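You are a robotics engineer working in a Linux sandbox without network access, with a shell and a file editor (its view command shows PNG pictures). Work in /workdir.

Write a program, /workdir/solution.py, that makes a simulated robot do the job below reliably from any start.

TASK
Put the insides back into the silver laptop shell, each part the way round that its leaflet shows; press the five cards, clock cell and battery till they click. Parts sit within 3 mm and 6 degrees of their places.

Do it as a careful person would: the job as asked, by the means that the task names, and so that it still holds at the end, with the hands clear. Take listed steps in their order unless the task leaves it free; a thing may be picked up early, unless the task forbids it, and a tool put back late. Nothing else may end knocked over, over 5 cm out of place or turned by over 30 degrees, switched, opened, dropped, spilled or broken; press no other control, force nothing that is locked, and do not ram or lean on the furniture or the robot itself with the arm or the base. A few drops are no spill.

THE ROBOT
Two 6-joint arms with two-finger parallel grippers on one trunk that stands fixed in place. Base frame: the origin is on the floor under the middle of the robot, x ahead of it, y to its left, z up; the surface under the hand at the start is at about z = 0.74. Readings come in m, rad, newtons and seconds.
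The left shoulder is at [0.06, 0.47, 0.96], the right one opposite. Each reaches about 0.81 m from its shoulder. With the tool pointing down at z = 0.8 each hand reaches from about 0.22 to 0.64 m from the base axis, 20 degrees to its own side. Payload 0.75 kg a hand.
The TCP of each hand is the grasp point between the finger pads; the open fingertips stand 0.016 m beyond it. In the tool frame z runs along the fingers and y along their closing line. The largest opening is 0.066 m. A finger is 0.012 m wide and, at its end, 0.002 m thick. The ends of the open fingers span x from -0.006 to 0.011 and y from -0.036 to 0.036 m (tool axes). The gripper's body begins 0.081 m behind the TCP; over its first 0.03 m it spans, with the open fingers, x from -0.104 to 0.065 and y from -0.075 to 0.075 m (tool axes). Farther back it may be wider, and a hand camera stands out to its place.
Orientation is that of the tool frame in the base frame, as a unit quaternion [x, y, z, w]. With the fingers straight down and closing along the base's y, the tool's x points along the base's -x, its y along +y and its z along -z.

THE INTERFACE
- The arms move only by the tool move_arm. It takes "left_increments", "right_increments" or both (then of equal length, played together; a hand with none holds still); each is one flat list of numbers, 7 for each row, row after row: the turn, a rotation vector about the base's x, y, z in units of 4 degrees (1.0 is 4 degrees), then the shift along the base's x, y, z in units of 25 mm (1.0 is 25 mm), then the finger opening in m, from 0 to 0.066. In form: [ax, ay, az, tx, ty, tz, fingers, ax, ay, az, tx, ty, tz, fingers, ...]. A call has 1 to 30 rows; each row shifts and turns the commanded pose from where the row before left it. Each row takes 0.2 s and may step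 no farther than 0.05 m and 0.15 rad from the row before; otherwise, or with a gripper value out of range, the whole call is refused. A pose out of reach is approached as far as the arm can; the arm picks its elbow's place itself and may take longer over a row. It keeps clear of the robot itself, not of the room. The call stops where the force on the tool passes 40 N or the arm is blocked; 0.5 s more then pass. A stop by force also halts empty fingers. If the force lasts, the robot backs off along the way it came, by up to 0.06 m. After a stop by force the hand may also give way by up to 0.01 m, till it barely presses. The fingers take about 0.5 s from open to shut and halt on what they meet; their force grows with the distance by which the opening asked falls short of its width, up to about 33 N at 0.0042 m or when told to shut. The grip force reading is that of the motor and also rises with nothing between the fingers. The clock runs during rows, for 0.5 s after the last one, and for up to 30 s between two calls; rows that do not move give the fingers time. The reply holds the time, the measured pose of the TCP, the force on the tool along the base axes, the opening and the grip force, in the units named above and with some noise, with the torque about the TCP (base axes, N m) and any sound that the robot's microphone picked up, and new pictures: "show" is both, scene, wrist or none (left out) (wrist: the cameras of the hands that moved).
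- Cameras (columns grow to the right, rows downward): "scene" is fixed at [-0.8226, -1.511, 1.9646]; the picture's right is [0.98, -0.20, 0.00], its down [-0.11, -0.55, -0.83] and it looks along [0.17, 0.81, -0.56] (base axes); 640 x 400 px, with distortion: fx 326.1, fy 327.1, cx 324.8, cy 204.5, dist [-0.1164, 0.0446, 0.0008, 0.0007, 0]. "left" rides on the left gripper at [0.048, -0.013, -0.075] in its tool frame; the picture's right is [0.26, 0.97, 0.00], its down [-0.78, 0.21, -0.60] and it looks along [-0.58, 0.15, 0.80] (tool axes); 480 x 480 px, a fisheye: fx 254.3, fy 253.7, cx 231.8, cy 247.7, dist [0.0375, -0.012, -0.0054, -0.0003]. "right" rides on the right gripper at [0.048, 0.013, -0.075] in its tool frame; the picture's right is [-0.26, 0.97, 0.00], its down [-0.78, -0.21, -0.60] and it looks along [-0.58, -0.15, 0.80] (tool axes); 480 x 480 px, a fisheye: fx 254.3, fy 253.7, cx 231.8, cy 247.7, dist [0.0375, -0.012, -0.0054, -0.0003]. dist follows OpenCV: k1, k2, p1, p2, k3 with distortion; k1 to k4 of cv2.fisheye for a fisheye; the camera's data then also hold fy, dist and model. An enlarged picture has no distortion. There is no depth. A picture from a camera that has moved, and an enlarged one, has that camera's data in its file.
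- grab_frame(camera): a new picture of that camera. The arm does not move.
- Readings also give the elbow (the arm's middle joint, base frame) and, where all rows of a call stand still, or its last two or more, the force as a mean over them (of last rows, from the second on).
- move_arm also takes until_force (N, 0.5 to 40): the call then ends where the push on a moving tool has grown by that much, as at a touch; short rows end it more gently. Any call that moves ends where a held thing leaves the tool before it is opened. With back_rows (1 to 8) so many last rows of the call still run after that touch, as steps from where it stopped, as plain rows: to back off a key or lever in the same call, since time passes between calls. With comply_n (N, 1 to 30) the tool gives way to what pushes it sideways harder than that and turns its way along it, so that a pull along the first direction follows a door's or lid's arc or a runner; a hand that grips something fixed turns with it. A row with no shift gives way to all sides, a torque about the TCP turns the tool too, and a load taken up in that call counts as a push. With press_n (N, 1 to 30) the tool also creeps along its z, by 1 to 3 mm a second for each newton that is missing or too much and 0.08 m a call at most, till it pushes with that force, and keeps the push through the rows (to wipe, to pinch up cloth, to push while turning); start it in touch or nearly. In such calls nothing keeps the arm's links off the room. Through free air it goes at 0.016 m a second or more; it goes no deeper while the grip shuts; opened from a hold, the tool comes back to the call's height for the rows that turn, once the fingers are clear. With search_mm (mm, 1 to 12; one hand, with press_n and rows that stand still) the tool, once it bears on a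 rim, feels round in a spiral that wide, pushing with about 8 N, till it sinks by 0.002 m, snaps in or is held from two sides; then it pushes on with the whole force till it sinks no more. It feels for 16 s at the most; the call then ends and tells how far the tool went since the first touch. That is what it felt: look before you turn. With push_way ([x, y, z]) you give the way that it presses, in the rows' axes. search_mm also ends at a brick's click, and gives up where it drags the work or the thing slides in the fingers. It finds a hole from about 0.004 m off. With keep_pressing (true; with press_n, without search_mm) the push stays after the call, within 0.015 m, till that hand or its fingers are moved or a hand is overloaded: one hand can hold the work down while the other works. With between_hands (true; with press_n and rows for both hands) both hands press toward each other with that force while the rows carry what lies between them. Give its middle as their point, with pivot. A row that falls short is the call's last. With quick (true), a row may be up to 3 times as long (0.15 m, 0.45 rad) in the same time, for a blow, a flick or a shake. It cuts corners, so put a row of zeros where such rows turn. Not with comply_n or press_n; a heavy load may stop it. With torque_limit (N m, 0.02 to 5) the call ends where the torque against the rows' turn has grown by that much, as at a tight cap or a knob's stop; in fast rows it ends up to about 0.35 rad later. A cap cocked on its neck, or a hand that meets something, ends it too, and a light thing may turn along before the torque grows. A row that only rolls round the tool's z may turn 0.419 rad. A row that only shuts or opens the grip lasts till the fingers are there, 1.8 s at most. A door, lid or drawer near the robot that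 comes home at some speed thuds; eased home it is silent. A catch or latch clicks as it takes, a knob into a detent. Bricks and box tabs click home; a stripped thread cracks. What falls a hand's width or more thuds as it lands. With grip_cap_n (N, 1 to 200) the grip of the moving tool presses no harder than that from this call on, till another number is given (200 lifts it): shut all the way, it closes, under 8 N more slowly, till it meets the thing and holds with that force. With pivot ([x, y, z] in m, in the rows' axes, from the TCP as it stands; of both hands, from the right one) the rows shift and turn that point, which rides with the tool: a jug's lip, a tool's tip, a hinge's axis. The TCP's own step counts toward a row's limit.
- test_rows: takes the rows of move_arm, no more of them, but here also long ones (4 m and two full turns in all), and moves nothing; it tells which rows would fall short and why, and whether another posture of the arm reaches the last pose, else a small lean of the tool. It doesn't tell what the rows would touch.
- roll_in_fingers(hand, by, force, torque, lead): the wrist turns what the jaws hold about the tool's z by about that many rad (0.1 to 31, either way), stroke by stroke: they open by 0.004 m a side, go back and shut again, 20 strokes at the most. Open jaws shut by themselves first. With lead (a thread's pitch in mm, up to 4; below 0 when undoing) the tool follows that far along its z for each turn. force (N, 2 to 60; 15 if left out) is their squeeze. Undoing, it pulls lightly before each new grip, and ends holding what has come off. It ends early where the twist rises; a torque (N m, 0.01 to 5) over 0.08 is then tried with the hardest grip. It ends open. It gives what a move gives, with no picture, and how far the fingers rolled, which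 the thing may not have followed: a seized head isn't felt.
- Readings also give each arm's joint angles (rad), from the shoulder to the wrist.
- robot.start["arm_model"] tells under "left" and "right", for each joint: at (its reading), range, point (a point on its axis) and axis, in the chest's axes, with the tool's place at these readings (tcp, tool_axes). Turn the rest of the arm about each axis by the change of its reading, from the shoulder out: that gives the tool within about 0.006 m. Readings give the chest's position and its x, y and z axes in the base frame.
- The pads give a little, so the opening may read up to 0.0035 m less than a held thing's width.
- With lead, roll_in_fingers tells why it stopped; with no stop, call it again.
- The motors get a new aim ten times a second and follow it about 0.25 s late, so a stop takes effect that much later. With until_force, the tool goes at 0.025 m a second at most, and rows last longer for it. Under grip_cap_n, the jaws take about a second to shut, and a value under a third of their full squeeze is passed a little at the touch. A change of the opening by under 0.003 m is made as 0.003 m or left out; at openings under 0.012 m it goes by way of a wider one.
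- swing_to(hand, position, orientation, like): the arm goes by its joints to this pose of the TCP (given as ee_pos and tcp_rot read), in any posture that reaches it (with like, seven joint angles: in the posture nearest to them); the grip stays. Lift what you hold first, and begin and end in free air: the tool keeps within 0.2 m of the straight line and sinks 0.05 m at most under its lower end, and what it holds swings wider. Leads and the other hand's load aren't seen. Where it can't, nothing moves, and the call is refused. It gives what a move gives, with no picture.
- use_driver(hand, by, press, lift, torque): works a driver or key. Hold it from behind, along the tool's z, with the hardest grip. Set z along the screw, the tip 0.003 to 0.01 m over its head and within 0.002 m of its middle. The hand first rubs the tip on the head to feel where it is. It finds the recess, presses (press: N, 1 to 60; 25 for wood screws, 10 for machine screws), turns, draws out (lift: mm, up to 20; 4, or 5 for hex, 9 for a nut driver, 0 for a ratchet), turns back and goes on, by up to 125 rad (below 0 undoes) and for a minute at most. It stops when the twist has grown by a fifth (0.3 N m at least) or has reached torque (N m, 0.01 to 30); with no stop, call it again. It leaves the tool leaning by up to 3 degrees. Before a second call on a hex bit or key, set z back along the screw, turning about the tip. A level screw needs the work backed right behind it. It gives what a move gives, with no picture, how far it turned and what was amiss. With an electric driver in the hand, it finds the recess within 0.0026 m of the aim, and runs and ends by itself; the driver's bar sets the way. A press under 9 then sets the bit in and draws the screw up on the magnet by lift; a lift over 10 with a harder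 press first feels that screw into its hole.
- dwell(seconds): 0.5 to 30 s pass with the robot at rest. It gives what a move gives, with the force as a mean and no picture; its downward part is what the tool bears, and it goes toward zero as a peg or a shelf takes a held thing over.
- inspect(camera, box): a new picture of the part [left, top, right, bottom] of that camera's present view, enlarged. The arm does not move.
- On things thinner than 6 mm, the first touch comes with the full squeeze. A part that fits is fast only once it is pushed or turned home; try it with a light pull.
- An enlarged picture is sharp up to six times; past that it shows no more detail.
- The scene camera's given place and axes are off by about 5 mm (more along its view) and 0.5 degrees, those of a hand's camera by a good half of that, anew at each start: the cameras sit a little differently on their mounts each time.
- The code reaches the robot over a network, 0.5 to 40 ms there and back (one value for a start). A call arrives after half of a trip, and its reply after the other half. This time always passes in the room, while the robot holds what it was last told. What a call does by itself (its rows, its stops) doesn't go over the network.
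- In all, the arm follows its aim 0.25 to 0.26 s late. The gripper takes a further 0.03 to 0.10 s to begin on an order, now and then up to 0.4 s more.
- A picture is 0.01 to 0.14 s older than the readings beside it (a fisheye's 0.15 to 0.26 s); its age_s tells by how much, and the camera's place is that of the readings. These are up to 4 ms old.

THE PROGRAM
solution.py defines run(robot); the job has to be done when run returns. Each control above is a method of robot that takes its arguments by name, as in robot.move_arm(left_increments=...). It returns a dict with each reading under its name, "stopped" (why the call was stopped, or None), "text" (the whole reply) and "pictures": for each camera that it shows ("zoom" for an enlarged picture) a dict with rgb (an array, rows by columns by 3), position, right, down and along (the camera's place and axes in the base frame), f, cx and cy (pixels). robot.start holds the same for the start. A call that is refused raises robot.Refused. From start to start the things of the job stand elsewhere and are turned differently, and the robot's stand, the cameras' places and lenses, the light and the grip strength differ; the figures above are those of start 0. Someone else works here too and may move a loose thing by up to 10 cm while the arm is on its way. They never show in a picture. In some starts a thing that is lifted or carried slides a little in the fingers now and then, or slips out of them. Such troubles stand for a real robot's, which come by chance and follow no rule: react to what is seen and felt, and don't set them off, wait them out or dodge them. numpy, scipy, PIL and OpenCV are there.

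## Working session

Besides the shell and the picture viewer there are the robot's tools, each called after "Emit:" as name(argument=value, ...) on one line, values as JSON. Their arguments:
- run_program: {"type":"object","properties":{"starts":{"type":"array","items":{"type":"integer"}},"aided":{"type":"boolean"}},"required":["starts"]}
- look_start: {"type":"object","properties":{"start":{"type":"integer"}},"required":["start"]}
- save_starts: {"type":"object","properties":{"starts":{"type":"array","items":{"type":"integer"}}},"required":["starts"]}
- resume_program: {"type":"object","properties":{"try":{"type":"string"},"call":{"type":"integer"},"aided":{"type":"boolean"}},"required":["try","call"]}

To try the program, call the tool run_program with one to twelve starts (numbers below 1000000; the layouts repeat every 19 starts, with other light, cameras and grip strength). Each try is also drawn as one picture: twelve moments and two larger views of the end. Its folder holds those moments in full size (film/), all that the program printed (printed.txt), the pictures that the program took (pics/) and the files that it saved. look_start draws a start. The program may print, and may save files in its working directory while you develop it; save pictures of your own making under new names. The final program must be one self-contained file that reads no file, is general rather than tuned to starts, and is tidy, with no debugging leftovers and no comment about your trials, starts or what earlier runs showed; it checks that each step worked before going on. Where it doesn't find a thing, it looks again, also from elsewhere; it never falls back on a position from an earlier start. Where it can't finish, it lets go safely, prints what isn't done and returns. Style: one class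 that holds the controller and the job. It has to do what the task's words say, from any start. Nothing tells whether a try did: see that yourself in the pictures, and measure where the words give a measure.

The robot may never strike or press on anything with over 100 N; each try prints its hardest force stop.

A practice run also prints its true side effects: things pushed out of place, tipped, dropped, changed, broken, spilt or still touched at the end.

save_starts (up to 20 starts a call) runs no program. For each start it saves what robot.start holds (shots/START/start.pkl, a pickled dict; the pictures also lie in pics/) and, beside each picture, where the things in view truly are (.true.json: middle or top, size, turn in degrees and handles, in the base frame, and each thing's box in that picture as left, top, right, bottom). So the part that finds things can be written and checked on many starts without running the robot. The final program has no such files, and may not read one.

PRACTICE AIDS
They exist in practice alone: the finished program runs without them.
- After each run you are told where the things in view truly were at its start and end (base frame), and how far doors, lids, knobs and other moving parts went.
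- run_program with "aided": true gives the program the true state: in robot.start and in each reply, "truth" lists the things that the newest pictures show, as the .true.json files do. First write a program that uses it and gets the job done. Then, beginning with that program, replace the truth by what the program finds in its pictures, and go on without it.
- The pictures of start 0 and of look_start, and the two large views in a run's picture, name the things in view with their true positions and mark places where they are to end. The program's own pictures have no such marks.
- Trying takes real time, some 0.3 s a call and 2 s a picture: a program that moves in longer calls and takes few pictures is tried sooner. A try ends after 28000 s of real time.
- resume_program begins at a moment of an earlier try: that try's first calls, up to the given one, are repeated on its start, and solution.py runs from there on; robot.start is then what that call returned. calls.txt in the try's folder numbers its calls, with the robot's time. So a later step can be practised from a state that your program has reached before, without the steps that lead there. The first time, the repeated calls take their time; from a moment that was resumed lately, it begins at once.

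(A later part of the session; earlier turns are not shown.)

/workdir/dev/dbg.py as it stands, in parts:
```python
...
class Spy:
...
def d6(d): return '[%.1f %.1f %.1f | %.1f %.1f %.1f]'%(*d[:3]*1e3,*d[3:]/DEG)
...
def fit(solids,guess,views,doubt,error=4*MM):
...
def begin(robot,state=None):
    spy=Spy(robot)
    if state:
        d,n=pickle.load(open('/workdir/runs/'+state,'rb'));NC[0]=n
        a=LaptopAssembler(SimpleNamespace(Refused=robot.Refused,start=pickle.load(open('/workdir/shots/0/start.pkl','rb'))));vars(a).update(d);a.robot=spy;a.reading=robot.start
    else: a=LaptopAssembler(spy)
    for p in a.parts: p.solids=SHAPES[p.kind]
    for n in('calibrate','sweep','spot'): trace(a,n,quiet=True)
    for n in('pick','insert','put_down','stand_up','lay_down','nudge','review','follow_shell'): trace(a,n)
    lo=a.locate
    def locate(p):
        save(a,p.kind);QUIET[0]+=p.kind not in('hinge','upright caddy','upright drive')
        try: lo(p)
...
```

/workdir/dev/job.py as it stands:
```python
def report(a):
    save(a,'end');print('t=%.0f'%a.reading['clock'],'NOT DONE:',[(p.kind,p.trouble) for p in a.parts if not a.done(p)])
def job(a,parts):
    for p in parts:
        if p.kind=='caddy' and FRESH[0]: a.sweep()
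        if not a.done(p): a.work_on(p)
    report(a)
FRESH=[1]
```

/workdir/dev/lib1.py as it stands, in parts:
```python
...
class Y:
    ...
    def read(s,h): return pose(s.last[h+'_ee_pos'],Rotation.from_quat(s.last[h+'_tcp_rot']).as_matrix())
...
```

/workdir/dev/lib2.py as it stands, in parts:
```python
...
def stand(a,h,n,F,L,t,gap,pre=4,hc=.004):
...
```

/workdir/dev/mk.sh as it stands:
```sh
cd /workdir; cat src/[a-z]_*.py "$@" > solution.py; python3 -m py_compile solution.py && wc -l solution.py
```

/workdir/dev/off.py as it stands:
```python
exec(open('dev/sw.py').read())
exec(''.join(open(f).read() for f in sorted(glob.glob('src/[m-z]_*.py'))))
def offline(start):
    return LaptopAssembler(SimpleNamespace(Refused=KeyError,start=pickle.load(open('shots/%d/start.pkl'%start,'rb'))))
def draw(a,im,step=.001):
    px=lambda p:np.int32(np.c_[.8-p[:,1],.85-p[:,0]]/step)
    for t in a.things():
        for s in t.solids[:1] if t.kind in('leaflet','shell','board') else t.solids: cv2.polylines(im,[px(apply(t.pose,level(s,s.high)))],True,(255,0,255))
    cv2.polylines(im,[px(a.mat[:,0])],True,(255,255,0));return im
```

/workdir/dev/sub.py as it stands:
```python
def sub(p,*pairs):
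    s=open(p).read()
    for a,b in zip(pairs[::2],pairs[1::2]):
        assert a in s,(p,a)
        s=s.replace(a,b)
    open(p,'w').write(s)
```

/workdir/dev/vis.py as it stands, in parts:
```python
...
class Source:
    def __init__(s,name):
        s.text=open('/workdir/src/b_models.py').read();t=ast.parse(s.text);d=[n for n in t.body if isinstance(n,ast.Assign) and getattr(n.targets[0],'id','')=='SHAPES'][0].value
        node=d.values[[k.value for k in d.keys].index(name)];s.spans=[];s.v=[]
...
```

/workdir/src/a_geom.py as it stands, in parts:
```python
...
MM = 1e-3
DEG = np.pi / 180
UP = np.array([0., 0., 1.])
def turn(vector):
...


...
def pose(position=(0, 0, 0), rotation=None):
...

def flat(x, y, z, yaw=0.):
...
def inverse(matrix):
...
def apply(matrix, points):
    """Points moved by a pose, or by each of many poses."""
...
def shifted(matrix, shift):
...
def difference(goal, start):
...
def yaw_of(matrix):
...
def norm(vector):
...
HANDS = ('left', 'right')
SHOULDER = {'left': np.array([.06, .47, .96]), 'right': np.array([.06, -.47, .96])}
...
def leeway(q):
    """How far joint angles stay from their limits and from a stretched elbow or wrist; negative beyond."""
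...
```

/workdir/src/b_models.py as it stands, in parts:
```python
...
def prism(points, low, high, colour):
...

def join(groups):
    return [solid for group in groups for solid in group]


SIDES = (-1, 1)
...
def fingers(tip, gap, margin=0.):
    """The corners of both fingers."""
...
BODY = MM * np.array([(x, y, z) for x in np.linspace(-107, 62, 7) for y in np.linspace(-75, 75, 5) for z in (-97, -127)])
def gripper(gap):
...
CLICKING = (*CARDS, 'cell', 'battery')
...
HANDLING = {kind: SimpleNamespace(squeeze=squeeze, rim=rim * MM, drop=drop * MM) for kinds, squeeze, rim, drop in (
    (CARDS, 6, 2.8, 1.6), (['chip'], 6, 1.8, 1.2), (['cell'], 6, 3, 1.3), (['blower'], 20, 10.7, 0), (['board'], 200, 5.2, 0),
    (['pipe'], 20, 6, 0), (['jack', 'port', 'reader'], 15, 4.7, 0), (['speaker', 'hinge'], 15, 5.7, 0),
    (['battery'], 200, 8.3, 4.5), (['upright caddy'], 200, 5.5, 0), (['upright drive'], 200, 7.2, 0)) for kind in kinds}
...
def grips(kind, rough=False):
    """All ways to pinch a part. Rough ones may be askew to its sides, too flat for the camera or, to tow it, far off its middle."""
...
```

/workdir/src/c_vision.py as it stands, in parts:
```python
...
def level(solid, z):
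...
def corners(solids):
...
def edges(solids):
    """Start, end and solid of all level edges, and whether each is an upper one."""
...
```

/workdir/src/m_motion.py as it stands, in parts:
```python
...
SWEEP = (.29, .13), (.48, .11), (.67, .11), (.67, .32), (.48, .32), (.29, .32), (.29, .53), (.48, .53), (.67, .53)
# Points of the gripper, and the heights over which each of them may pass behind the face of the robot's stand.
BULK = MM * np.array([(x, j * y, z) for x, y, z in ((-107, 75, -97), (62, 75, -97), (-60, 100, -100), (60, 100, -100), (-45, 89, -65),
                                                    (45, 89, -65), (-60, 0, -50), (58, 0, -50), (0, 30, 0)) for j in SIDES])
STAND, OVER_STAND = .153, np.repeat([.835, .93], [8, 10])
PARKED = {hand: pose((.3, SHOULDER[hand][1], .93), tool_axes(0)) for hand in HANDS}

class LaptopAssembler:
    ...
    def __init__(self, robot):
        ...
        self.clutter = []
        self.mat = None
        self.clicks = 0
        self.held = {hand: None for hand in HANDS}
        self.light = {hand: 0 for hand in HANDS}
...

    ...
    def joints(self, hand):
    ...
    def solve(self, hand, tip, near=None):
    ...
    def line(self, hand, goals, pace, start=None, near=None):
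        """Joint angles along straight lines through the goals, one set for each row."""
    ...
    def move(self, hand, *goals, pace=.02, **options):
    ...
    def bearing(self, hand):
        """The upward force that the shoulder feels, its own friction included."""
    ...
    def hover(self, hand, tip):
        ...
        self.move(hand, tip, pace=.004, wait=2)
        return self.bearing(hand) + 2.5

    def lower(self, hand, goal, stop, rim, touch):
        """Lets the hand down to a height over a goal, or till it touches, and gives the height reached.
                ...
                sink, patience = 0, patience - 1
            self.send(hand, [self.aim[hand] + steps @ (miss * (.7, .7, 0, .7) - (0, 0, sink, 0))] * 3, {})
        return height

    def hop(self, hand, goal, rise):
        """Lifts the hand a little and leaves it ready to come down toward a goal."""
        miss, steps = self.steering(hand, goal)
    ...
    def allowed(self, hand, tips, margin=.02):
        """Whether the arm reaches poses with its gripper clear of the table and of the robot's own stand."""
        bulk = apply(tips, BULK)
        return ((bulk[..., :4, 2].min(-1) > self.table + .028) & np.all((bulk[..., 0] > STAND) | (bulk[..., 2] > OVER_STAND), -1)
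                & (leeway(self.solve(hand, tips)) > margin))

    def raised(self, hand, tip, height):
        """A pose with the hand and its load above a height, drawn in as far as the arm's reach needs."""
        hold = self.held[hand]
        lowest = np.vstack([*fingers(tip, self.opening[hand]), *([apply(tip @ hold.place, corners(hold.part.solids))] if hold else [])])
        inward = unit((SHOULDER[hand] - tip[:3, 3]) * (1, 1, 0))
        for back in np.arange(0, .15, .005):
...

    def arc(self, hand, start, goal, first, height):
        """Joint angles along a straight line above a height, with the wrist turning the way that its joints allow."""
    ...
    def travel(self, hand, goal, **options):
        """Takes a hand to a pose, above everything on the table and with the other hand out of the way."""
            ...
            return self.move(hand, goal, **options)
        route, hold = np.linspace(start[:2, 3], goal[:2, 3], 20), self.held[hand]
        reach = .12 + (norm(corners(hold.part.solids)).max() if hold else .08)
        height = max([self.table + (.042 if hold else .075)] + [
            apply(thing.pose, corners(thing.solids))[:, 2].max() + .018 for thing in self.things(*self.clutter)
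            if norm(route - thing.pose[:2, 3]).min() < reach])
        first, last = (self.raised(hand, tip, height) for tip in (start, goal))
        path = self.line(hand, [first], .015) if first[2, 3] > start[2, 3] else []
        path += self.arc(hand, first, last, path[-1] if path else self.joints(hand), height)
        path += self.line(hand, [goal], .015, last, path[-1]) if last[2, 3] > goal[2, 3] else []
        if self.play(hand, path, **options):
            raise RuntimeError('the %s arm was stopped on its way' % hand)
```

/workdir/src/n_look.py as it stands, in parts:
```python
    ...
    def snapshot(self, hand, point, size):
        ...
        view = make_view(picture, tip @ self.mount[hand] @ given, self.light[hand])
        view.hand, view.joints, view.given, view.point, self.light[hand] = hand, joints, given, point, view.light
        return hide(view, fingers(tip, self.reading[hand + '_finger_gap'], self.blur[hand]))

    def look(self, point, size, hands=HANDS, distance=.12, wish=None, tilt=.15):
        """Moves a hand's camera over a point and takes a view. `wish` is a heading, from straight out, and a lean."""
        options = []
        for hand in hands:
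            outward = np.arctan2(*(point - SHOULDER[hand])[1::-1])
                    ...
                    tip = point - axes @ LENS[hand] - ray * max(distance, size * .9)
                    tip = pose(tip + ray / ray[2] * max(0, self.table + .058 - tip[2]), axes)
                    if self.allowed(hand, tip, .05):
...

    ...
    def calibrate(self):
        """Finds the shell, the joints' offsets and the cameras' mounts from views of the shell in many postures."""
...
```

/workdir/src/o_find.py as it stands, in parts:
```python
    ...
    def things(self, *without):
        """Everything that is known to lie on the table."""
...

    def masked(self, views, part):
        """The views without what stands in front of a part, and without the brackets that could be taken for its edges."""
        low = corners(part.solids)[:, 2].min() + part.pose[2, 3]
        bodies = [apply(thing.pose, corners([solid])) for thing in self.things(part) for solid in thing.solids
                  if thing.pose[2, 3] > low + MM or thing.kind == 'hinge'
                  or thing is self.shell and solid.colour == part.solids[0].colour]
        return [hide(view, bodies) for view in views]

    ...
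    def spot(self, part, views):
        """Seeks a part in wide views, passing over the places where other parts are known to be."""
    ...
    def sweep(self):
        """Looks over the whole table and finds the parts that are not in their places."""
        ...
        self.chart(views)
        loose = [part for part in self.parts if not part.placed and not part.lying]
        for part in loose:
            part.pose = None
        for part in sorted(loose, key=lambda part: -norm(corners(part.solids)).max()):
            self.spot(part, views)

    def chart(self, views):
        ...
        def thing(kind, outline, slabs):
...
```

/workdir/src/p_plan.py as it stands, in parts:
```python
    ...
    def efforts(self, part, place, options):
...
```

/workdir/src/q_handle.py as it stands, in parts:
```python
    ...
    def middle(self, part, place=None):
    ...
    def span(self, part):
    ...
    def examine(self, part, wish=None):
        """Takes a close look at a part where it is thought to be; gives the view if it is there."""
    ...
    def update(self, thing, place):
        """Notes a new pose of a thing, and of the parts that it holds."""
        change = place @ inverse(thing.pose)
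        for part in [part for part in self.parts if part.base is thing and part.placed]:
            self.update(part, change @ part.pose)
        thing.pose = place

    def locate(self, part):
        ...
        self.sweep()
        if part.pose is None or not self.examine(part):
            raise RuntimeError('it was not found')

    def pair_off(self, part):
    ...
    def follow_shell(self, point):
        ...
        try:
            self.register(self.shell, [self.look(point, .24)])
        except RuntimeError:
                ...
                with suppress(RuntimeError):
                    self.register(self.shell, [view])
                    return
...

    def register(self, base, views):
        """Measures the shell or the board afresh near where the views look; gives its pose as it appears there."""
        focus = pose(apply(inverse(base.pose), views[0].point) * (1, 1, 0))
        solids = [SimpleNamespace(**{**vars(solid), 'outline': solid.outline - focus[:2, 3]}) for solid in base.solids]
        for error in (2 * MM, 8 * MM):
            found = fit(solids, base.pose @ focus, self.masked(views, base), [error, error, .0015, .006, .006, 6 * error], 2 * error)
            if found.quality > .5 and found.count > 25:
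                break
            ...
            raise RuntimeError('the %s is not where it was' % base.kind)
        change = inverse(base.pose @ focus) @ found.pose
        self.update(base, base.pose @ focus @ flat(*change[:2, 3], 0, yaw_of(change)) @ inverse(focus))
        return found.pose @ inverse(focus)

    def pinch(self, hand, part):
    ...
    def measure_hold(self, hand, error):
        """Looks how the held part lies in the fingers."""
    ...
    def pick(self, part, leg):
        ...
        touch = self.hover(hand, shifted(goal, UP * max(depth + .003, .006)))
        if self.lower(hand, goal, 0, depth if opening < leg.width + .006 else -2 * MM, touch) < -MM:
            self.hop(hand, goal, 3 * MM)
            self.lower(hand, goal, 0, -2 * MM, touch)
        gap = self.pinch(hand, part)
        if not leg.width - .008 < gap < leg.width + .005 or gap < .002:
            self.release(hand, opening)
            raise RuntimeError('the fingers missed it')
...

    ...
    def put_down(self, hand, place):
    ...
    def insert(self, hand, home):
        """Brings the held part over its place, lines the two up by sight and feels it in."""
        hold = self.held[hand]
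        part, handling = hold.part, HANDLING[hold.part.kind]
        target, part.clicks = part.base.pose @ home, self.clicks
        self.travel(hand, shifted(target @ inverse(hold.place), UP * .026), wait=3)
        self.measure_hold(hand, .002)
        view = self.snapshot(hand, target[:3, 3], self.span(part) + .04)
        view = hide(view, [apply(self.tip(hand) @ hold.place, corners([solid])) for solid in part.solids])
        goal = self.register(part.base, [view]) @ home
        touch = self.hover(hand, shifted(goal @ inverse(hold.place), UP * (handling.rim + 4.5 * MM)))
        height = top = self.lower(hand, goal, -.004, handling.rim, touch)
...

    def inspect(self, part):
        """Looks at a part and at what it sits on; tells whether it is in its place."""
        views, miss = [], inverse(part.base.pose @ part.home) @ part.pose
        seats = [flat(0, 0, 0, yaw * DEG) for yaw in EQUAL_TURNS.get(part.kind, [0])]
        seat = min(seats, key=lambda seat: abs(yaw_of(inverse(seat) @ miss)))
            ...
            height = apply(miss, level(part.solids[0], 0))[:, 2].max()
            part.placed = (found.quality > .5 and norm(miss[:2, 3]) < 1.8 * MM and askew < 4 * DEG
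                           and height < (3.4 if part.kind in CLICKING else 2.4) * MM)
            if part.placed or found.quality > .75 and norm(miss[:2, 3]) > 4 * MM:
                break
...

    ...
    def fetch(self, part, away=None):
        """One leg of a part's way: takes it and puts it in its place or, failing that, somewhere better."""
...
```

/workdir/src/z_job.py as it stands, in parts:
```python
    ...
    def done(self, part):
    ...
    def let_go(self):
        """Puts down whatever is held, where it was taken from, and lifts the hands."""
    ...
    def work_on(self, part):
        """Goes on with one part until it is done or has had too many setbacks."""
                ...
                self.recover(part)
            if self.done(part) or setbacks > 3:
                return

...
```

```bash
cd /workdir; cat > dev/k4.py <<'E'
exec(open('dev/off.py').read())
from scipy.optimize import differential_evolution
np.set_printoptions(precision=3,suppress=True,linewidth=200)
D=pickle.load(open('dev/body.pkl','rb'))
T=np.array([d[1] for d in D]);S=np.array([d[4] for d in D]);HL=np.array([d[2:4] for d in D])
def pts(v):
    P=[]
    for x0,x1,y,z0,z1 in np.reshape(v[2:],(-1,5)):
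        P+=[(x,j*y,z) for x in(x0,x1) for j in SIDES for z in np.linspace(z0,z1,3)]
    return MM*np.array(P+[(0,30,0),(0,-30,0)])
def pred(v):
    b=apply(T,pts(v));return np.maximum(0,np.where(b[...,2]<v[1]*MM,v[0]*MM-b[...,0],0).max(1))
def loss(v):
    e=(S-pred(v))*1e3;return np.mean(np.where(e>0,3*e,-e))
r=differential_evolution(loss,[(140,175),(800,990),(-130,-80),(0,70),(10,90),(-110,-60),(-200,-100),(-80,-20),(20,90),(40,110),(-100,-40),(-220,-90)],seed=0,maxiter=400,popsize=14,tol=1e-3)
print(r.x.round(0),r.fun);e=S-pred(r.x);print(np.percentile(e,[0,2,10,50,90,98,100]))
print(np.c_[HL,T[:,2,3],T[:,1,3],S,pred(r.x)][np.argsort(-np.abs(e))[:15]])
E
python3 dev/k4.py
```

```text
[ 175.  852. -107.   55.   17. -108. -155.  -23.   23.   64.  -44. -125.] 8.83043333351001
[-0.063 -0.041 -0.014 -0.001  0.004  0.013  0.046]
[[184.848 -15.492   0.755   0.094   0.      0.063]
 [173.941  -6.335   0.745   0.208   0.      0.06 ]
 [171.781  -3.73    0.745   0.26    0.      0.058]
 [  8.548 -39.087   0.85   -0.045   0.      0.056]
 [167.835 -15.169   0.755  -0.068   0.      0.056]
 [200.648 -32.131   0.8    -0.152   0.      0.05 ]
 [174.809  10.496   0.745   0.514   0.046   0.   ]
 [218.822  52.438   0.85    0.253   0.      0.046]
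 [203.359 -19.826   0.77   -0.039   0.      0.046]
 [159.404 -20.328   0.8    -0.479   0.045   0.   ]
 [ 11.911 -27.619   0.85    0.194   0.      0.043]
 [330.855 -38.059   0.85   -0.145   0.      0.04 ]
 [346.922 -25.851   0.85   -0.162   0.      0.039]
 [218.468 -16.299   0.755   0.218   0.      0.037]
 [185.765  49.298   0.85   -0.352   0.029   0.064]]
```

```bash
cd /workdir; cat > dev/k4.py <<'E'
exec(open('dev/off.py').read())
from scipy.optimize import differential_evolution
np.set_printoptions(precision=3,suppress=True,linewidth=200)
D=pickle.load(open('dev/body.pkl','rb'))
T=np.array([d[1] for d in D]);S=np.array([d[4] for d in D]);HL=np.array([d[2:4] for d in D])
def pts(v):
    P=[]
    for x0,x1,y,z0,z1 in np.reshape(v[4:],(-1,5)):
        P+=[(x,j*y,z) for x in(x0,x1) for j in SIDES for z in np.linspace(z0,z1,3)]
    return MM*np.array(P)
def pred(v):
    b=apply(T,pts(v));top=np.where(np.abs(np.abs(b[...,1])-.47)<v[3]*MM,v[2],v[1])*MM
    return np.maximum(0,np.where(b[...,2]<top,v[0]*MM-b[...,0],0).max(1))
def loss(v):
    e=(S-pred(v))*1e3;return np.mean(np.where(e>0,4*e,-e))
r=differential_evolution(loss,[(140,175),(780,900),(820,1000),(30,150),(-130,-80),(0,90),(10,90),(-110,-60),(-200,-100),(-80,-10),(20,90),(40,110),(-100,-30),(-220,-90)],seed=1,maxiter=700,popsize=16,tol=1e-3)
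print(r.x.round(0),r.fun);e=S-pred(r.x);print(np.percentile(e,[0,2,10,50,90,98,100]))
print(np.c_[HL,T[:,2,3],T[:,1,3],S,pred(r.x)][np.argsort(-np.abs(e))[:15]]);print(np.c_[HL,T[:,2,3],T[:,1,3],S,pred(r.x)][np.argsort(-e)[:8]])
E
python3 dev/k4.py
```

```text
[ 175.  845.  891.   58. -105.   55.   20. -110. -158.  -24.   21.   65.  -35. -121.] 8.136345761261278
[-0.062 -0.032 -0.016 -0.001  0.002  0.009  0.021]
[[184.848 -15.492   0.755   0.094   0.      0.062]
 [173.941  -6.335   0.745   0.208   0.      0.058]
 [167.835 -15.169   0.755  -0.068   0.      0.055]
 [200.648 -32.131   0.8    -0.152   0.      0.05 ]
 [203.359 -19.826   0.77   -0.039   0.      0.045]
 [357.524  47.188   0.77   -0.173   0.063   0.101]
 [  7.295  48.963   0.77    0.087   0.058   0.095]
 [216.796 -32.278   0.8     0.239   0.      0.036]
 [218.468 -16.299   0.755   0.218   0.      0.032]
 [ 10.262  41.427   0.745  -0.047   0.053   0.085]
 [ 79.549 -24.341   0.85   -0.487   0.      0.029]
 [320.806  51.942   0.8    -0.076   0.005   0.033]
 [ 86.923  11.655   0.85    0.464   0.      0.027]
 [ 46.176 -25.392   0.85   -0.527   0.01    0.035]
 [ 96.189 -13.382   0.85    0.418   0.      0.024]]
[[168.617 -24.688   0.85   -0.455   0.021   0.   ]
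 [173.347  52.758   0.77    0.265   0.072   0.056]
 [ 91.974 -35.452   0.745   0.247   0.045   0.029]
 [271.8   -32.126   0.745   0.081   0.044   0.03 ]
 [262.421 -38.809   0.745  -0.286   0.042   0.028]
 [266.899  47.101   0.755  -0.385   0.044   0.031]
 [ 87.466  43.715   0.755   0.142   0.041   0.029]
 [112.554 -16.01    0.745   0.36    0.028   0.017]]
```

```bash
cd /workdir; cp -r src src_048; cat > /tmp/e.py <<'E'
exec(open('dev/sub.py').read())
sub('src/b_models.py','''def join(groups):''','''def moved(solids, place):
    return join(prism(apply(place, level(solid, 0))[:, :2] / MM, *(place[2, 3] + np.array([solid.low, solid.high])) / MM, solid.colour)
                for solid in solids)


def join(groups):''')
sub('src/m_motion.py','''# Points of the gripper, and the heights over which each of them may pass behind the face of the robot's stand.
BULK = MM * np.array([(x, j * y, z) for x, y, z in ((-107, 75, -97), (62, 75, -97), (-60, 100, -100), (60, 100, -100), (-45, 89, -65),
                                                    (45, 89, -65), (-60, 0, -50), (58, 0, -50), (0, 30, 0)) for j in SIDES])
STAND, OVER_STAND = .153, np.repeat([.835, .93], [8, 10])
''','''# Points of the gripper that have to keep before the face of the robot's stand, or above its top and the arms' bases on it.
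BULK = MM * np.array([*product((-105, 55), (-20, 20), (-110, -134, -158)), *product((-24, 21), (-65, 65), (-35, -78, -121))])
STAND, STAND_TOP, BASE_TOP = .178, .845, .891
''',
'''        self.mat = None
''','''        self.mat = None
        self.barred = []
''',
'''        return self.bearing(hand) + 2.5
''','''        heavy = self.held[hand] and HANDLING[self.held[hand].part.kind].squeeze > 50
        return np.clip(self.bearing(hand), 0 if heavy else 2.2, 4) + 2.5
''',
'''(0, 0, sink, 0))] * 3, {})
''','''(0, 0, sink, 0))] * 3, {})
            if "robot's body" in self.reading['text']:
                self.barred.append(self.tip(hand))
                raise RuntimeError('the arm would meet the robot')
''',
'''        bulk = apply(tips, BULK)
        return ((bulk[..., :4, 2].min(-1) > self.table + .028) & np.all((bulk[..., 0] > STAND) | (bulk[..., 2] > OVER_STAND), -1)
                & (leeway(self.solve(hand, tips)) > margin))
''','''        x, y, z = np.moveaxis(apply(tips, BULK), -1, 0)
        free = np.all((x > STAND) | (z > np.where(np.abs(y - SHOULDER[hand][1]) < .06, BASE_TOP, STAND_TOP)), -1)
        for tip in self.barred:
            free &= (norm((tips - tip)[..., :3, 3]) > .04) | (norm(norm((tips - tip)[..., :3, :3])) > .3)
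        return free & (apply(tips, BODY[::34])[..., 2].min(-1) > self.table + .028) & (leeway(self.solve(hand, tips)) > margin)

    def ceiling(self, points, reach):
        """A height that is safely above all that lies within reach of some points."""
        tops = [apply(thing.pose, corners(thing.solids))[:, 2].max() for thing in self.things(*self.clutter)
                if norm(points[..., :2] - thing.pose[:2, 3]).min() < reach]
        top = max(tops, default=self.table)
        return top + np.clip(.6 * (top - self.table), .018, .035)
''',
'''        lowest = np.vstack([*fingers(tip, self.opening[hand]), *([apply(tip @ hold.place, corners(hold.part.solids))] if hold else [])])
''','''        lowest = apply(tip, np.vstack([gripper(self.opening[hand]), *([apply(hold.place, corners(hold.part.solids))] if hold else [])]))
''',
'''        route, hold = np.linspace(start[:2, 3], goal[:2, 3], 20), self.held[hand]
        reach = .12 + (norm(corners(hold.part.solids)).max() if hold else .08)
        height = max([self.table + (.042 if hold else .075)] + [
            apply(thing.pose, corners(thing.solids))[:, 2].max() + .018 for thing in self.things(*self.clutter)
            if norm(route - thing.pose[:2, 3]).min() < reach])
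        first, last = (self.raised(hand, tip, height) for tip in (start, goal))
        path = self.line(hand, [first], .015) if first[2, 3] > start[2, 3] else []
        path += self.arc(hand, first, last, path[-1] if path else self.joints(hand), height)
        path += self.line(hand, [goal], .015, last, path[-1]) if last[2, 3] > goal[2, 3] else []
''','''        hold = self.held[hand]
        reach = .12 + (norm(corners(hold.part.solids)).max() if hold else .08)
        height = max(self.table + (.042 if hold else .075), self.ceiling(np.linspace(start[:2, 3], goal[:2, 3], 20), reach))
        first, last = (self.raised(hand, tip, height) for tip in (start, goal))
        path = self.line(hand, [first, first], .015) if first[2, 3] > start[2, 3] else []
        path += self.arc(hand, first, last, path[-1] if path else self.joints(hand), height)
        path += self.line(hand, [last, goal], .015, last, path[-1]) if last[2, 3] > goal[2, 3] else []
''')
sub('src/n_look.py','''        view.hand, view.joints, view.given, view.point, self.light[hand] = hand, joints, given, point, view.light
''','''        vars(view).update(hand=hand, joints=joints, given=given, point=point, size=size)
        self.light[hand] = view.light
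''',
'''        options = []
        for hand in hands:''','''        options, floor = [], max(self.table + .058, self.ceiling(point, .16) - .015)
        for hand in hands:''',
'''max(0, self.table + .058 - tip[2])''','''max(0, floor - tip[2])''')
sub('src/o_find.py','''    def masked(self, views, part):
        """The views without what stands in front of a part, and without the brackets that could be taken for its edges."""
        low = corners(part.solids)[:, 2].min() + part.pose[2, 3]
        bodies = [apply(thing.pose, corners([solid])) for thing in self.things(part) for solid in thing.solids
                  if thing.pose[2, 3] > low + MM or thing.kind == 'hinge'
                  or thing is self.shell and solid.colour == part.solids[0].colour]
''','''    def assembly(self, base, without=None):
        """A thing and all the parts that it holds."""
        return [base] + join(self.assembly(part, without) for part in self.parts
                             if part.base is base and part.placed and part is not without)

    def masked(self, views, part, *others):
        """The views without what stands higher than a part, and without the brackets that could be taken for its edges."""
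        top = self.middle(part)[2] + MM
        bodies = [apply(thing.pose, corners([solid])) for thing in self.things(part, *others, *self.clutter)
                  for solid in thing.solids[thing.kind in ('shell', 'board'):]
                  if thing.pose[2, 3] + solid.high > top or thing is self.shell and solid.colour == part.solids[0].colour]
''',
'''        loose = [part for part in self.parts if not part.placed and not part.lying]
        for part in loose:
            part.pose = None
        for part in sorted(loose, key=lambda part: -norm(corners(part.solids)).max()):
            self.spot(part, views)
''','''        loose = [(part, part.pose) for part in self.parts if not part.placed and not part.lying]
        for part, _ in loose:
            part.pose = None
        for part, before in sorted(loose, key=lambda pair: -self.span(pair[0])):
            if not self.spot(part, views):
                part.pose = before
''')
sub('src/q_handle.py','''        for part in [part for part in self.parts if part.base is thing and part.placed]:
            self.update(part, change @ part.pose)
        thing.pose = place
''','''        for member in self.assembly(thing):
            member.pose = change @ member.pose
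''',
'''        if part.pose is None or not self.examine(part):
            raise''','''        if part.pose is None or not self.examine(part):
            part.pose = None
            raise''',
'''self.register(self.shell, [self.look(point, .24)])''','''self.register(self.shell, self.look(point, .24))''',
'''self.register(self.shell, [view])''','''self.register(self.shell, view)''',
'''    def register(self, base, views):
        """Measures the shell or the board afresh near where the views look; gives its pose as it appears there."""
        focus = pose(apply(inverse(base.pose), views[0].point) * (1, 1, 0))
        solids = [SimpleNamespace(**{**vars(solid), 'outline': solid.outline - focus[:2, 3]}) for solid in base.solids]
        for error in (2 * MM, 8 * MM):
            found = fit(solids, base.pose @ focus, self.masked(views, base), [error, error, .0015, .006, .006, 6 * error], 2 * error)
''','''    def register(self, base, view, without=None):
        """Measures the shell or the board, with all that it holds, afresh in a view; gives its pose as it appears there."""
        members, before = self.assembly(base, without), base.pose
        focus = before @ pose(apply(inverse(before), view.point) * (1, 1, 0))
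        solids = [solid for member in members for solid in moved(member.solids, inverse(focus) @ member.pose)
                  if solid.outline.min(0).max() < view.size and solid.outline.max(0).min() > -view.size]
        for error in (2 * MM, 8 * MM):
            found = fit(solids, focus, self.masked([view], *members), [error, error, .0015, .006, .006, 6 * error], 2 * error)
''',
'''        change = inverse(base.pose @ focus) @ found.pose
        self.update(base, base.pose @ focus @ flat(*change[:2, 3], 0, yaw_of(change)) @ inverse(focus))
        return found.pose @ inverse(focus)
''','''        change = inverse(focus) @ found.pose
        self.update(self.shell, focus @ flat(*change[:2, 3], 0, yaw_of(change)) @ inverse(focus) @ self.shell.pose)
        return found.pose @ inverse(focus) @ before
''',
'''        if self.lower(hand, goal, 0, depth if opening < leg.width + .006 else -2 * MM, touch) < -MM:
            self.hop(hand, goal, 3 * MM)
            self.lower(hand, goal, 0, -2 * MM, touch)
        gap = self.pinch(hand, part)
        if not leg.width - .008 < gap < leg.width + .005 or gap < .002:
''','''        height = self.lower(hand, goal, 0, depth if opening < leg.width + .006 else -2 * MM, touch)
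        if not -MM < height < 2.5 * MM:
            self.hop(hand, goal, 3 * MM)
            self.lower(hand, goal, 0, -2 * MM, touch)
        gap = self.pinch(hand, part)
        if not max(.002, leg.width - (.025 if leg.rough else .008)) < gap < leg.width + .005:
''',
'''self.span(part) + .04)
''','''max(self.span(part) + .04, .13))
''',
'''self.register(part.base, [view]) @ home''','''self.register(part.base, view) @ home''',
'''        views, miss = [], inverse(part.base.pose @ part.home) @ part.pose
''','''        views, miss, play = [], inverse(part.base.pose @ part.home) @ part.pose, 1.25 if part.placed else 1
''',
'''self.register(part.base, [view])
''','''self.register(part.base, view, part)
''',
'''            part.placed = (found.quality > .5 and norm(miss[:2, 3]) < 1.8 * MM and askew < 4 * DEG
                           and height < (3.4 if part.kind in CLICKING else 2.4) * MM)
''','''            part.placed = (found.quality > .5 and norm(miss[:2, 3]) < 2.2 * MM * play and askew < 4 * DEG * play
                           and height < (5.8 if part.kind == 'battery' else 3.2) * MM * play)
''')
sub('src/z_job.py','''if self.done(part) or setbacks > 3:''','''if self.done(part) or setbacks > 3 or part.pose is None:''')
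sub('dev/dbg.py',"vars(a).update(d);a.robot=spy","vars(a).update(d);a.robot=spy")
E
python3 /tmp/e.py; python3 - <<'E'
exec(open('dev/off.py').read())
print(BODY.shape,BODY[::34]*1e3)
E
cat dev/p1.py dev/pl1.py dev/t31.py
```

```text
(70, 3) [[-107.   -75.   -97. ]
 [ -22.5    0.   -97. ]
 [  62.    75.   -97. ]]
import json
exec(open('dev/off.py').read())
def world(s):
    T={}
    for f in glob.glob('shots/%d/pics/000_*.true.json'%s):
        for t in json.load(open(f))['things']: T[t['name'],t['centre'][0],t['centre'][1]]=t
    a=offline(s);G=[]
    for t in T.values():
        k=[k for k,nm in NAMES.items() if nm in t['name']]
        if not k or k[0] in CARDS+('cell',): continue
        k=k[0];P=flat(*t['centre'][:2],(t['foot_top_z'][0] if k=='pipe' else .74)+REST.get(k,0),(t['yaw']+180*('left' in t['name']))*DEG);G.append((k,P))
        if k=='shell': a.shell.pose=P
        if k=='chip':
            for kk,x,y in(('storage',.004,.069),('memory',0,.133),('memory',0,.197),('radio',-.09,.196),('modem',-.091,.133),('cell',-.092,.07)): G.append((kk,P@flat(x,y,-.001,-np.pi/2 if (kk,y) not in(('memory',.133),('modem',.133)) else np.pi/2)))
            a.clutter.append(SimpleNamespace(kind='pad',solids=box(-45,98,170,250,0,5.5,'pink'),pose=shifted(P,-UP*.0145)))
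    for k,P in G:
        for p in a.parts:
            if p.kind==k and p.pose is None: p.pose=P;break
    x,y=a.shell.pose[:2,3];a.mat=np.float32([[[x-.225,y-.53]],[[x+.5,y-.53]],[[x+.5,y+.53]],[[x-.225,y+.53]]])
    return a
if __name__=='__main__':
  for s in range(int(sys.argv[1]),19,2):
    a=world(s);o='%2d (%.2f %5.2f)'%(s,*a.shell.pose[:2,3]);t=time.process_time()
    for p in a.parts:
        if p.kind in PINCHES:
            if p.pose is None: o+=' %s?'%p.kind[:4]
            else:
                try:
                  if p.kind=='speaker': a.pair_off(p)
                  for leg in range(5):
                    b=a.plan(p)
                    if not b:
                        ot=[q for q in a.parts if q is not p and not q.placed and q.kind in PINCHES and q.pose is not None and norm((q.pose-p.pose)[:3,3])<.24]
                        if not ot: raise RuntimeError
                        q=min(ot,key=lambda q:norm((q.pose-p.pose)[:3,3]));b=a.plan(q,p.pose[:3,3])
                        if not b: raise RuntimeError
                        q.pose=b.relay;o+=' ASIDE-%s'%q.kind;continue
                    if p.kind=='battery': o+=' [%s %.0f,%.0f,%.0f]'%(b.hand[0],b.tip[0,3]*1e3,b.width*1e3,np.degrees(np.arccos(-b.tip[2,2])))
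                    if b.cost>9 or p.kind=='battery' or leg>1: o+=' %s:%s%.1f'%(p.kind[:4],'T' if b.towed else 'Q' if b.rough else 'R' if b.relay is not None else '',b.cost)
                    if b.relay is None: break
                    p.pose=b.relay
                except RuntimeError: o+=' %s:NO-%s%s'%(p.kind[:4],'' if np.isfinite(a.efforts(p,p.pose,grips(p.kind))).any() else 'pick','' if np.isfinite(a.efforts(p,p.base.pose@p.home,grips(p.kind))).any() else 'put')
        p.pose=p.base.pose@p.home;p.placed=True
    print(o,'%.0fs'%(time.process_time()-t),flush=True)
exec(open('dev/p1.py').read().split("if __name__")[0])
def show(a,p,seq):
    im=np.full((700,1600,3),255,np.uint8);draw(a,im);px=lambda q:np.int32(np.c_[.8-q[:,1],.85-q[:,0]]/.001)
    for k,P in enumerate(seq):
        cv2.polylines(im,[px(apply(P,level(p.solids[0],0)))],True,(0,0,0),1);c=px(apply(P,[(0,0,0),(.03,0,0)]));cv2.arrowedLine(im,tuple(c[0]),tuple(c[1]),(255,0,0),2);cv2.putText(im,str(k),tuple(c[0]),0,.7,(0,0,255),2)
    return im
ims=[]
for s in map(int,sys.argv[1:]):
    a=world(s);o='%2d'%s;t=time.process_time()
    x,y=a.shell.pose[:2,3];e={0:.175,1:.235,2:.15,4:.165,5:.19,6:.205,7:.21,8:.17}.get(s,.17);a.mat[:,0,0]=np.maximum(a.mat[:,0,0],x-e)
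    a.clutter[0].solids[0].high=.0135 if a.clutter else 0
    a.clutter.append(SimpleNamespace(kind='pad',solids=box(0,0,85,170,0,13.5,'pink'),pose=flat(x+.16,y+.345,.74)))
    for p in a.parts:
        if p.kind in PLATES and p.pose is not None:
            if p.kind=='drive': p.pose=p.pose@flat(0,0,0,np.pi)
            seq=[p.pose];a.stand_up=lambda p,b:seq.append(None)
            def shove(p,way):
                p.pose=way.places[-1]@inverse(way.places[0])@p.pose;seq.append(p.pose)
            def mr(p): raise RuntimeError('no way')
            a.make_room=mr
            a.shove=shove;b=a.berths(p);o+=' | %s berths %d min %.1f'%(p.kind,len(b),min([x.cost for x in b]+[99]))
            try:
                while seq[-1] is not None and len(seq)<12: a.coax(p)
                o+=' pushes %d'%(len(seq)-2)
            except RuntimeError as e: o+=' FAIL@%d %s'%(len(seq)-1,e)
            im=show(a,p,[q for q in seq if q is not None]);ims.append(cv2.resize(im[:,100:900] if p.kind=='caddy' else im[:,700:1500],None,fx=.5,fy=.5,interpolation=cv2.INTER_AREA))
        if p.kind not in('speaker','hinge','battery'): p.pose=p.base.pose@p.home;p.placed=True
    print(o,'%.0fs'%(time.process_time()-t),flush=True)
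sheet(ims,cols=4,size=400)
def run(robot):
    a=begin(robot,'048_start7/state0383.pkl');p=[p for p in a.parts if p.kind=='memory'][0]
    a.locate(p);home=flat(*p.pose[:2,3],a.table,yaw_of(p.pose))
    for sq in (12,20,200,12,20,200,6,6):
      try:
        HANDLING['memory'].squeeze=sq
        a.locate(p);leg=a.plan(p);h=leg.hand;a.pick(p,leg);F=a.reading[h+'_finger_force'];P0=a.held[h].place
        a.move(h,shifted(a.tip(h),UP*.02),pace=.005);a.measure_hold(h,.003);P1=a.held[h].place;T=a.tip(h)
        for k in range(2):
            a.travel(h,flat(0,-.2,0)@T@pose(rotation=turn([0,0,1.])),wait=1);a.travel(h,T,wait=3)
        a.measure_hold(h,.003);P2=a.held[h].place
        print(sq,'F',F,'lean %.0f'%np.degrees(np.arcsin(leg.tip[2,0])),d6(difference(P1,P0)),d6(difference(P2,P1)),a.reading[h+'_finger_gap'])
        a.put_down(h,home)
      except RuntimeError as e: print(sq,e);a.let_go()
```

```bash
cd /workdir; cat > /tmp/e.py <<'E'
exec(open('dev/sub.py').read())
sub('src/m_motion.py','''        return free & (apply(tips, BODY[::34])[..., 2].min(-1) > self.table + .028) & (leeway(self.solve(hand, tips)) > margin)
''','''        lowest = (tips[..., 2, :3] @ BODY.T).min(-1) + tips[..., 2, 3]
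        return free & (lowest > self.table + .022) & (leeway(self.solve(hand, tips)) > margin)
''')
E
python3 /tmp/e.py; (python3 dev/p1.py 0 > /tmp/p0.txt 2>&1 & python3 dev/p1.py 1 > /tmp/p1.txt 2>&1; wait); cat /tmp/p0.txt /tmp/p1.txt | sort -n
```

```text
 0 (0.41  0.03) [l -19,44,36] batt:R6.7 [l -0,44,6] batt:0.6 34s
 1 (0.46  0.09) ASIDE-hinge [l -89,59,36] batt:T9.5 [l 1,44,24] batt:1.4 hing:Q15.0 40s
 2 (0.38 -0.01) [l 89,44,36] batt:T7.0 [r 0,44,18] batt:1.2 32s
 3 (0.36  0.00) [l 1,44,36] batt:1.8 10s
 4 (0.37  0.05) jack? [l 9,44,36] batt:R6.0 [l 0,44,12] batt:0.8 24s
 5 (0.42 -0.00) [r 89,49,36] batt:T8.4 [r -1,44,36] batt:1.8 16s
 6 (0.43 -0.06) [r 89,49,36] batt:T8.6 [r -1,44,36] batt:2.0 19s
 7 (0.39  0.04) [l 89,44,30] batt:T6.3 [l 0,44,6] batt:1.6 hing? 9s
 8 (0.35 -0.02) [l -9,44,36] batt:2.6 hing? 20s
 9 (0.42  0.04) [l -89,49,30] batt:T7.3 [l 1,44,24] batt:1.1 32s
10 (0.32  0.05) [l 1,44,24] batt:1.1 14s
11 (0.39  0.14) spea:R10.9 [l 1,44,24] batt:1.2 37s
12 (0.36  0.14) [l -9,44,30] batt:2.8 37s
13 (0.36  0.09) [l -89,49,30] batt:T7.4 [l 0,44,18] batt:1.0 16s
14 (0.43 -0.03) spea? [r -89,44,30] batt:T13.9 [r 1,44,24] batt:R5.3 [r -1,44,30] batt:1.3 28s
15 (0.38  0.09) chip? memo? memo? cell? mode? radi? stor? [l 0,44,18] batt:1.4 7s
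16 (0.38  0.10) [l -89,44,30] batt:T5.8 [l 0,44,18] batt:1.0 26s
17 (0.35  0.05) [r 89,44,24] batt:T5.7 [r -1,44,30] batt:1.3 13s
18 (0.44 -0.01) [l -88,59,48] batt:T22.4 [l -9,44,36] batt:2.9 23s
```

```bash
cd /workdir; (python3 dev/pl1.py 0 2 4 6 8 10 12 14 16 18 > /tmp/p0.txt 2>&1 & python3 dev/pl1.py 1 3 5 7 9 11 13 15 17 > /tmp/p1.txt 2>&1; wait); cat /tmp/p0.txt /tmp/p1.txt | sort -n
```

```text
    a.clutter[0].solids[0].high=.0135 if a.clutter else 0
    ~~~~~~~~~^^^
  File "/workdir/dev/pl1.py", line 11, in <module>
 0 | caddy berths 22 min 0.2 pushes 2 | drive berths 27 min 0.3 pushes 1 8s
IndexError: list index out of range
Traceback (most recent call last):
10 | caddy berths 29 min 0.3 pushes 2 | drive berths 21 min 0.3 pushes 1 10s
11 | caddy berths 17 min 0.3 pushes 2 | drive berths 19 min 0.3 pushes 1 7s
12 | caddy berths 35 min 0.3 pushes 2 | drive berths 22 min 0.3 pushes 1 8s
13 | caddy berths 20 min 0.3 pushes 2 | drive berths 22 min 0.2 pushes 1 8s
14 | caddy berths 51 min 0.2 pushes 2 | drive berths 15 min 0.4 pushes 1 11s
16 | caddy berths 20 min 0.3 pushes 2 | drive berths 19 min 0.3 pushes 1 12s
18 | caddy berths 47 min 0.2 pushes 2 | drive berths 20 min 0.3 pushes 1 9s
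```

```bash
cd /workdir; cat > dev/t34.py <<'E'
def run(robot):
    a=begin(robot);a.calibrate();a.sweep();rng=np.random.default_rng(1);n=0
    a.work_on([p for p in a.parts if p.kind=='board'][0])
    for kind in('memory','storage','radio'):
        p=[p for p in a.parts if p.kind==kind][0]
        try:
            HANDLING[kind].squeeze=6;a.locate(p);a.fetch(p,np.array([2.,0,0]))
        except RuntimeError as e: print(kind,'first',e);a.let_go()
        for sq in (6,12,20)*(4 if kind=='memory' else 2):
          try:
            HANDLING[kind].squeeze=sq;a.locate(p);o=grips(kind);c=a.efforts(p,p.pose,o)+o.costs;h=int(p.pose[1,3]<0)
            g=rng.choice(np.flatnonzero(c[h]<c[h].min()+1.2));h=HANDS[h]
            leg=SimpleNamespace(hand=h,tip=o.tips[g],width=o.widths[g],rough=False)
            print(kind,sq,'z%.1f w%.0f y%.0f lean%.0f'%((p.pose[2,3]-a.table)*1e3,leg.width*1e3,leg.tip[1,3]*1e3,np.degrees(np.arcsin(leg.tip[2,0]))),end=' ')
            home=flat(*p.pose[:2,3],a.table,yaw_of(p.pose));a.pick(p,leg);P0=a.held[h].place
            print('dz%.1f gap%.1f F%.0f'%((inverse(P0)[2,3]-leg.tip[2,3])*1e3,a.reading[h+'_finger_gap']*1e3,a.reading[h+'_finger_force']),end=' ')
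            a.move(h,shifted(a.tip(h),UP*.02),pace=.005);a.measure_hold(h,.003);P1=a.held[h].place;T=a.tip(h)
            print(d6(difference(P1,P0)),end=' ')
            a.travel(h,flat(.03,0,.02)@T@pose(rotation=turn([0,0,.4])),wait=1);a.travel(h,T,wait=3)
            a.measure_hold(h,.003);print(d6(difference(a.held[h].place,P1)))
            a.put_down(h,home)
          except (RuntimeError,ValueError) as e: print('FAIL',e);a.let_go()
E
bash dev/mk.sh dev/dbg.py dev/job.py dev/t34.py
```

```text
1902 solution.py
```

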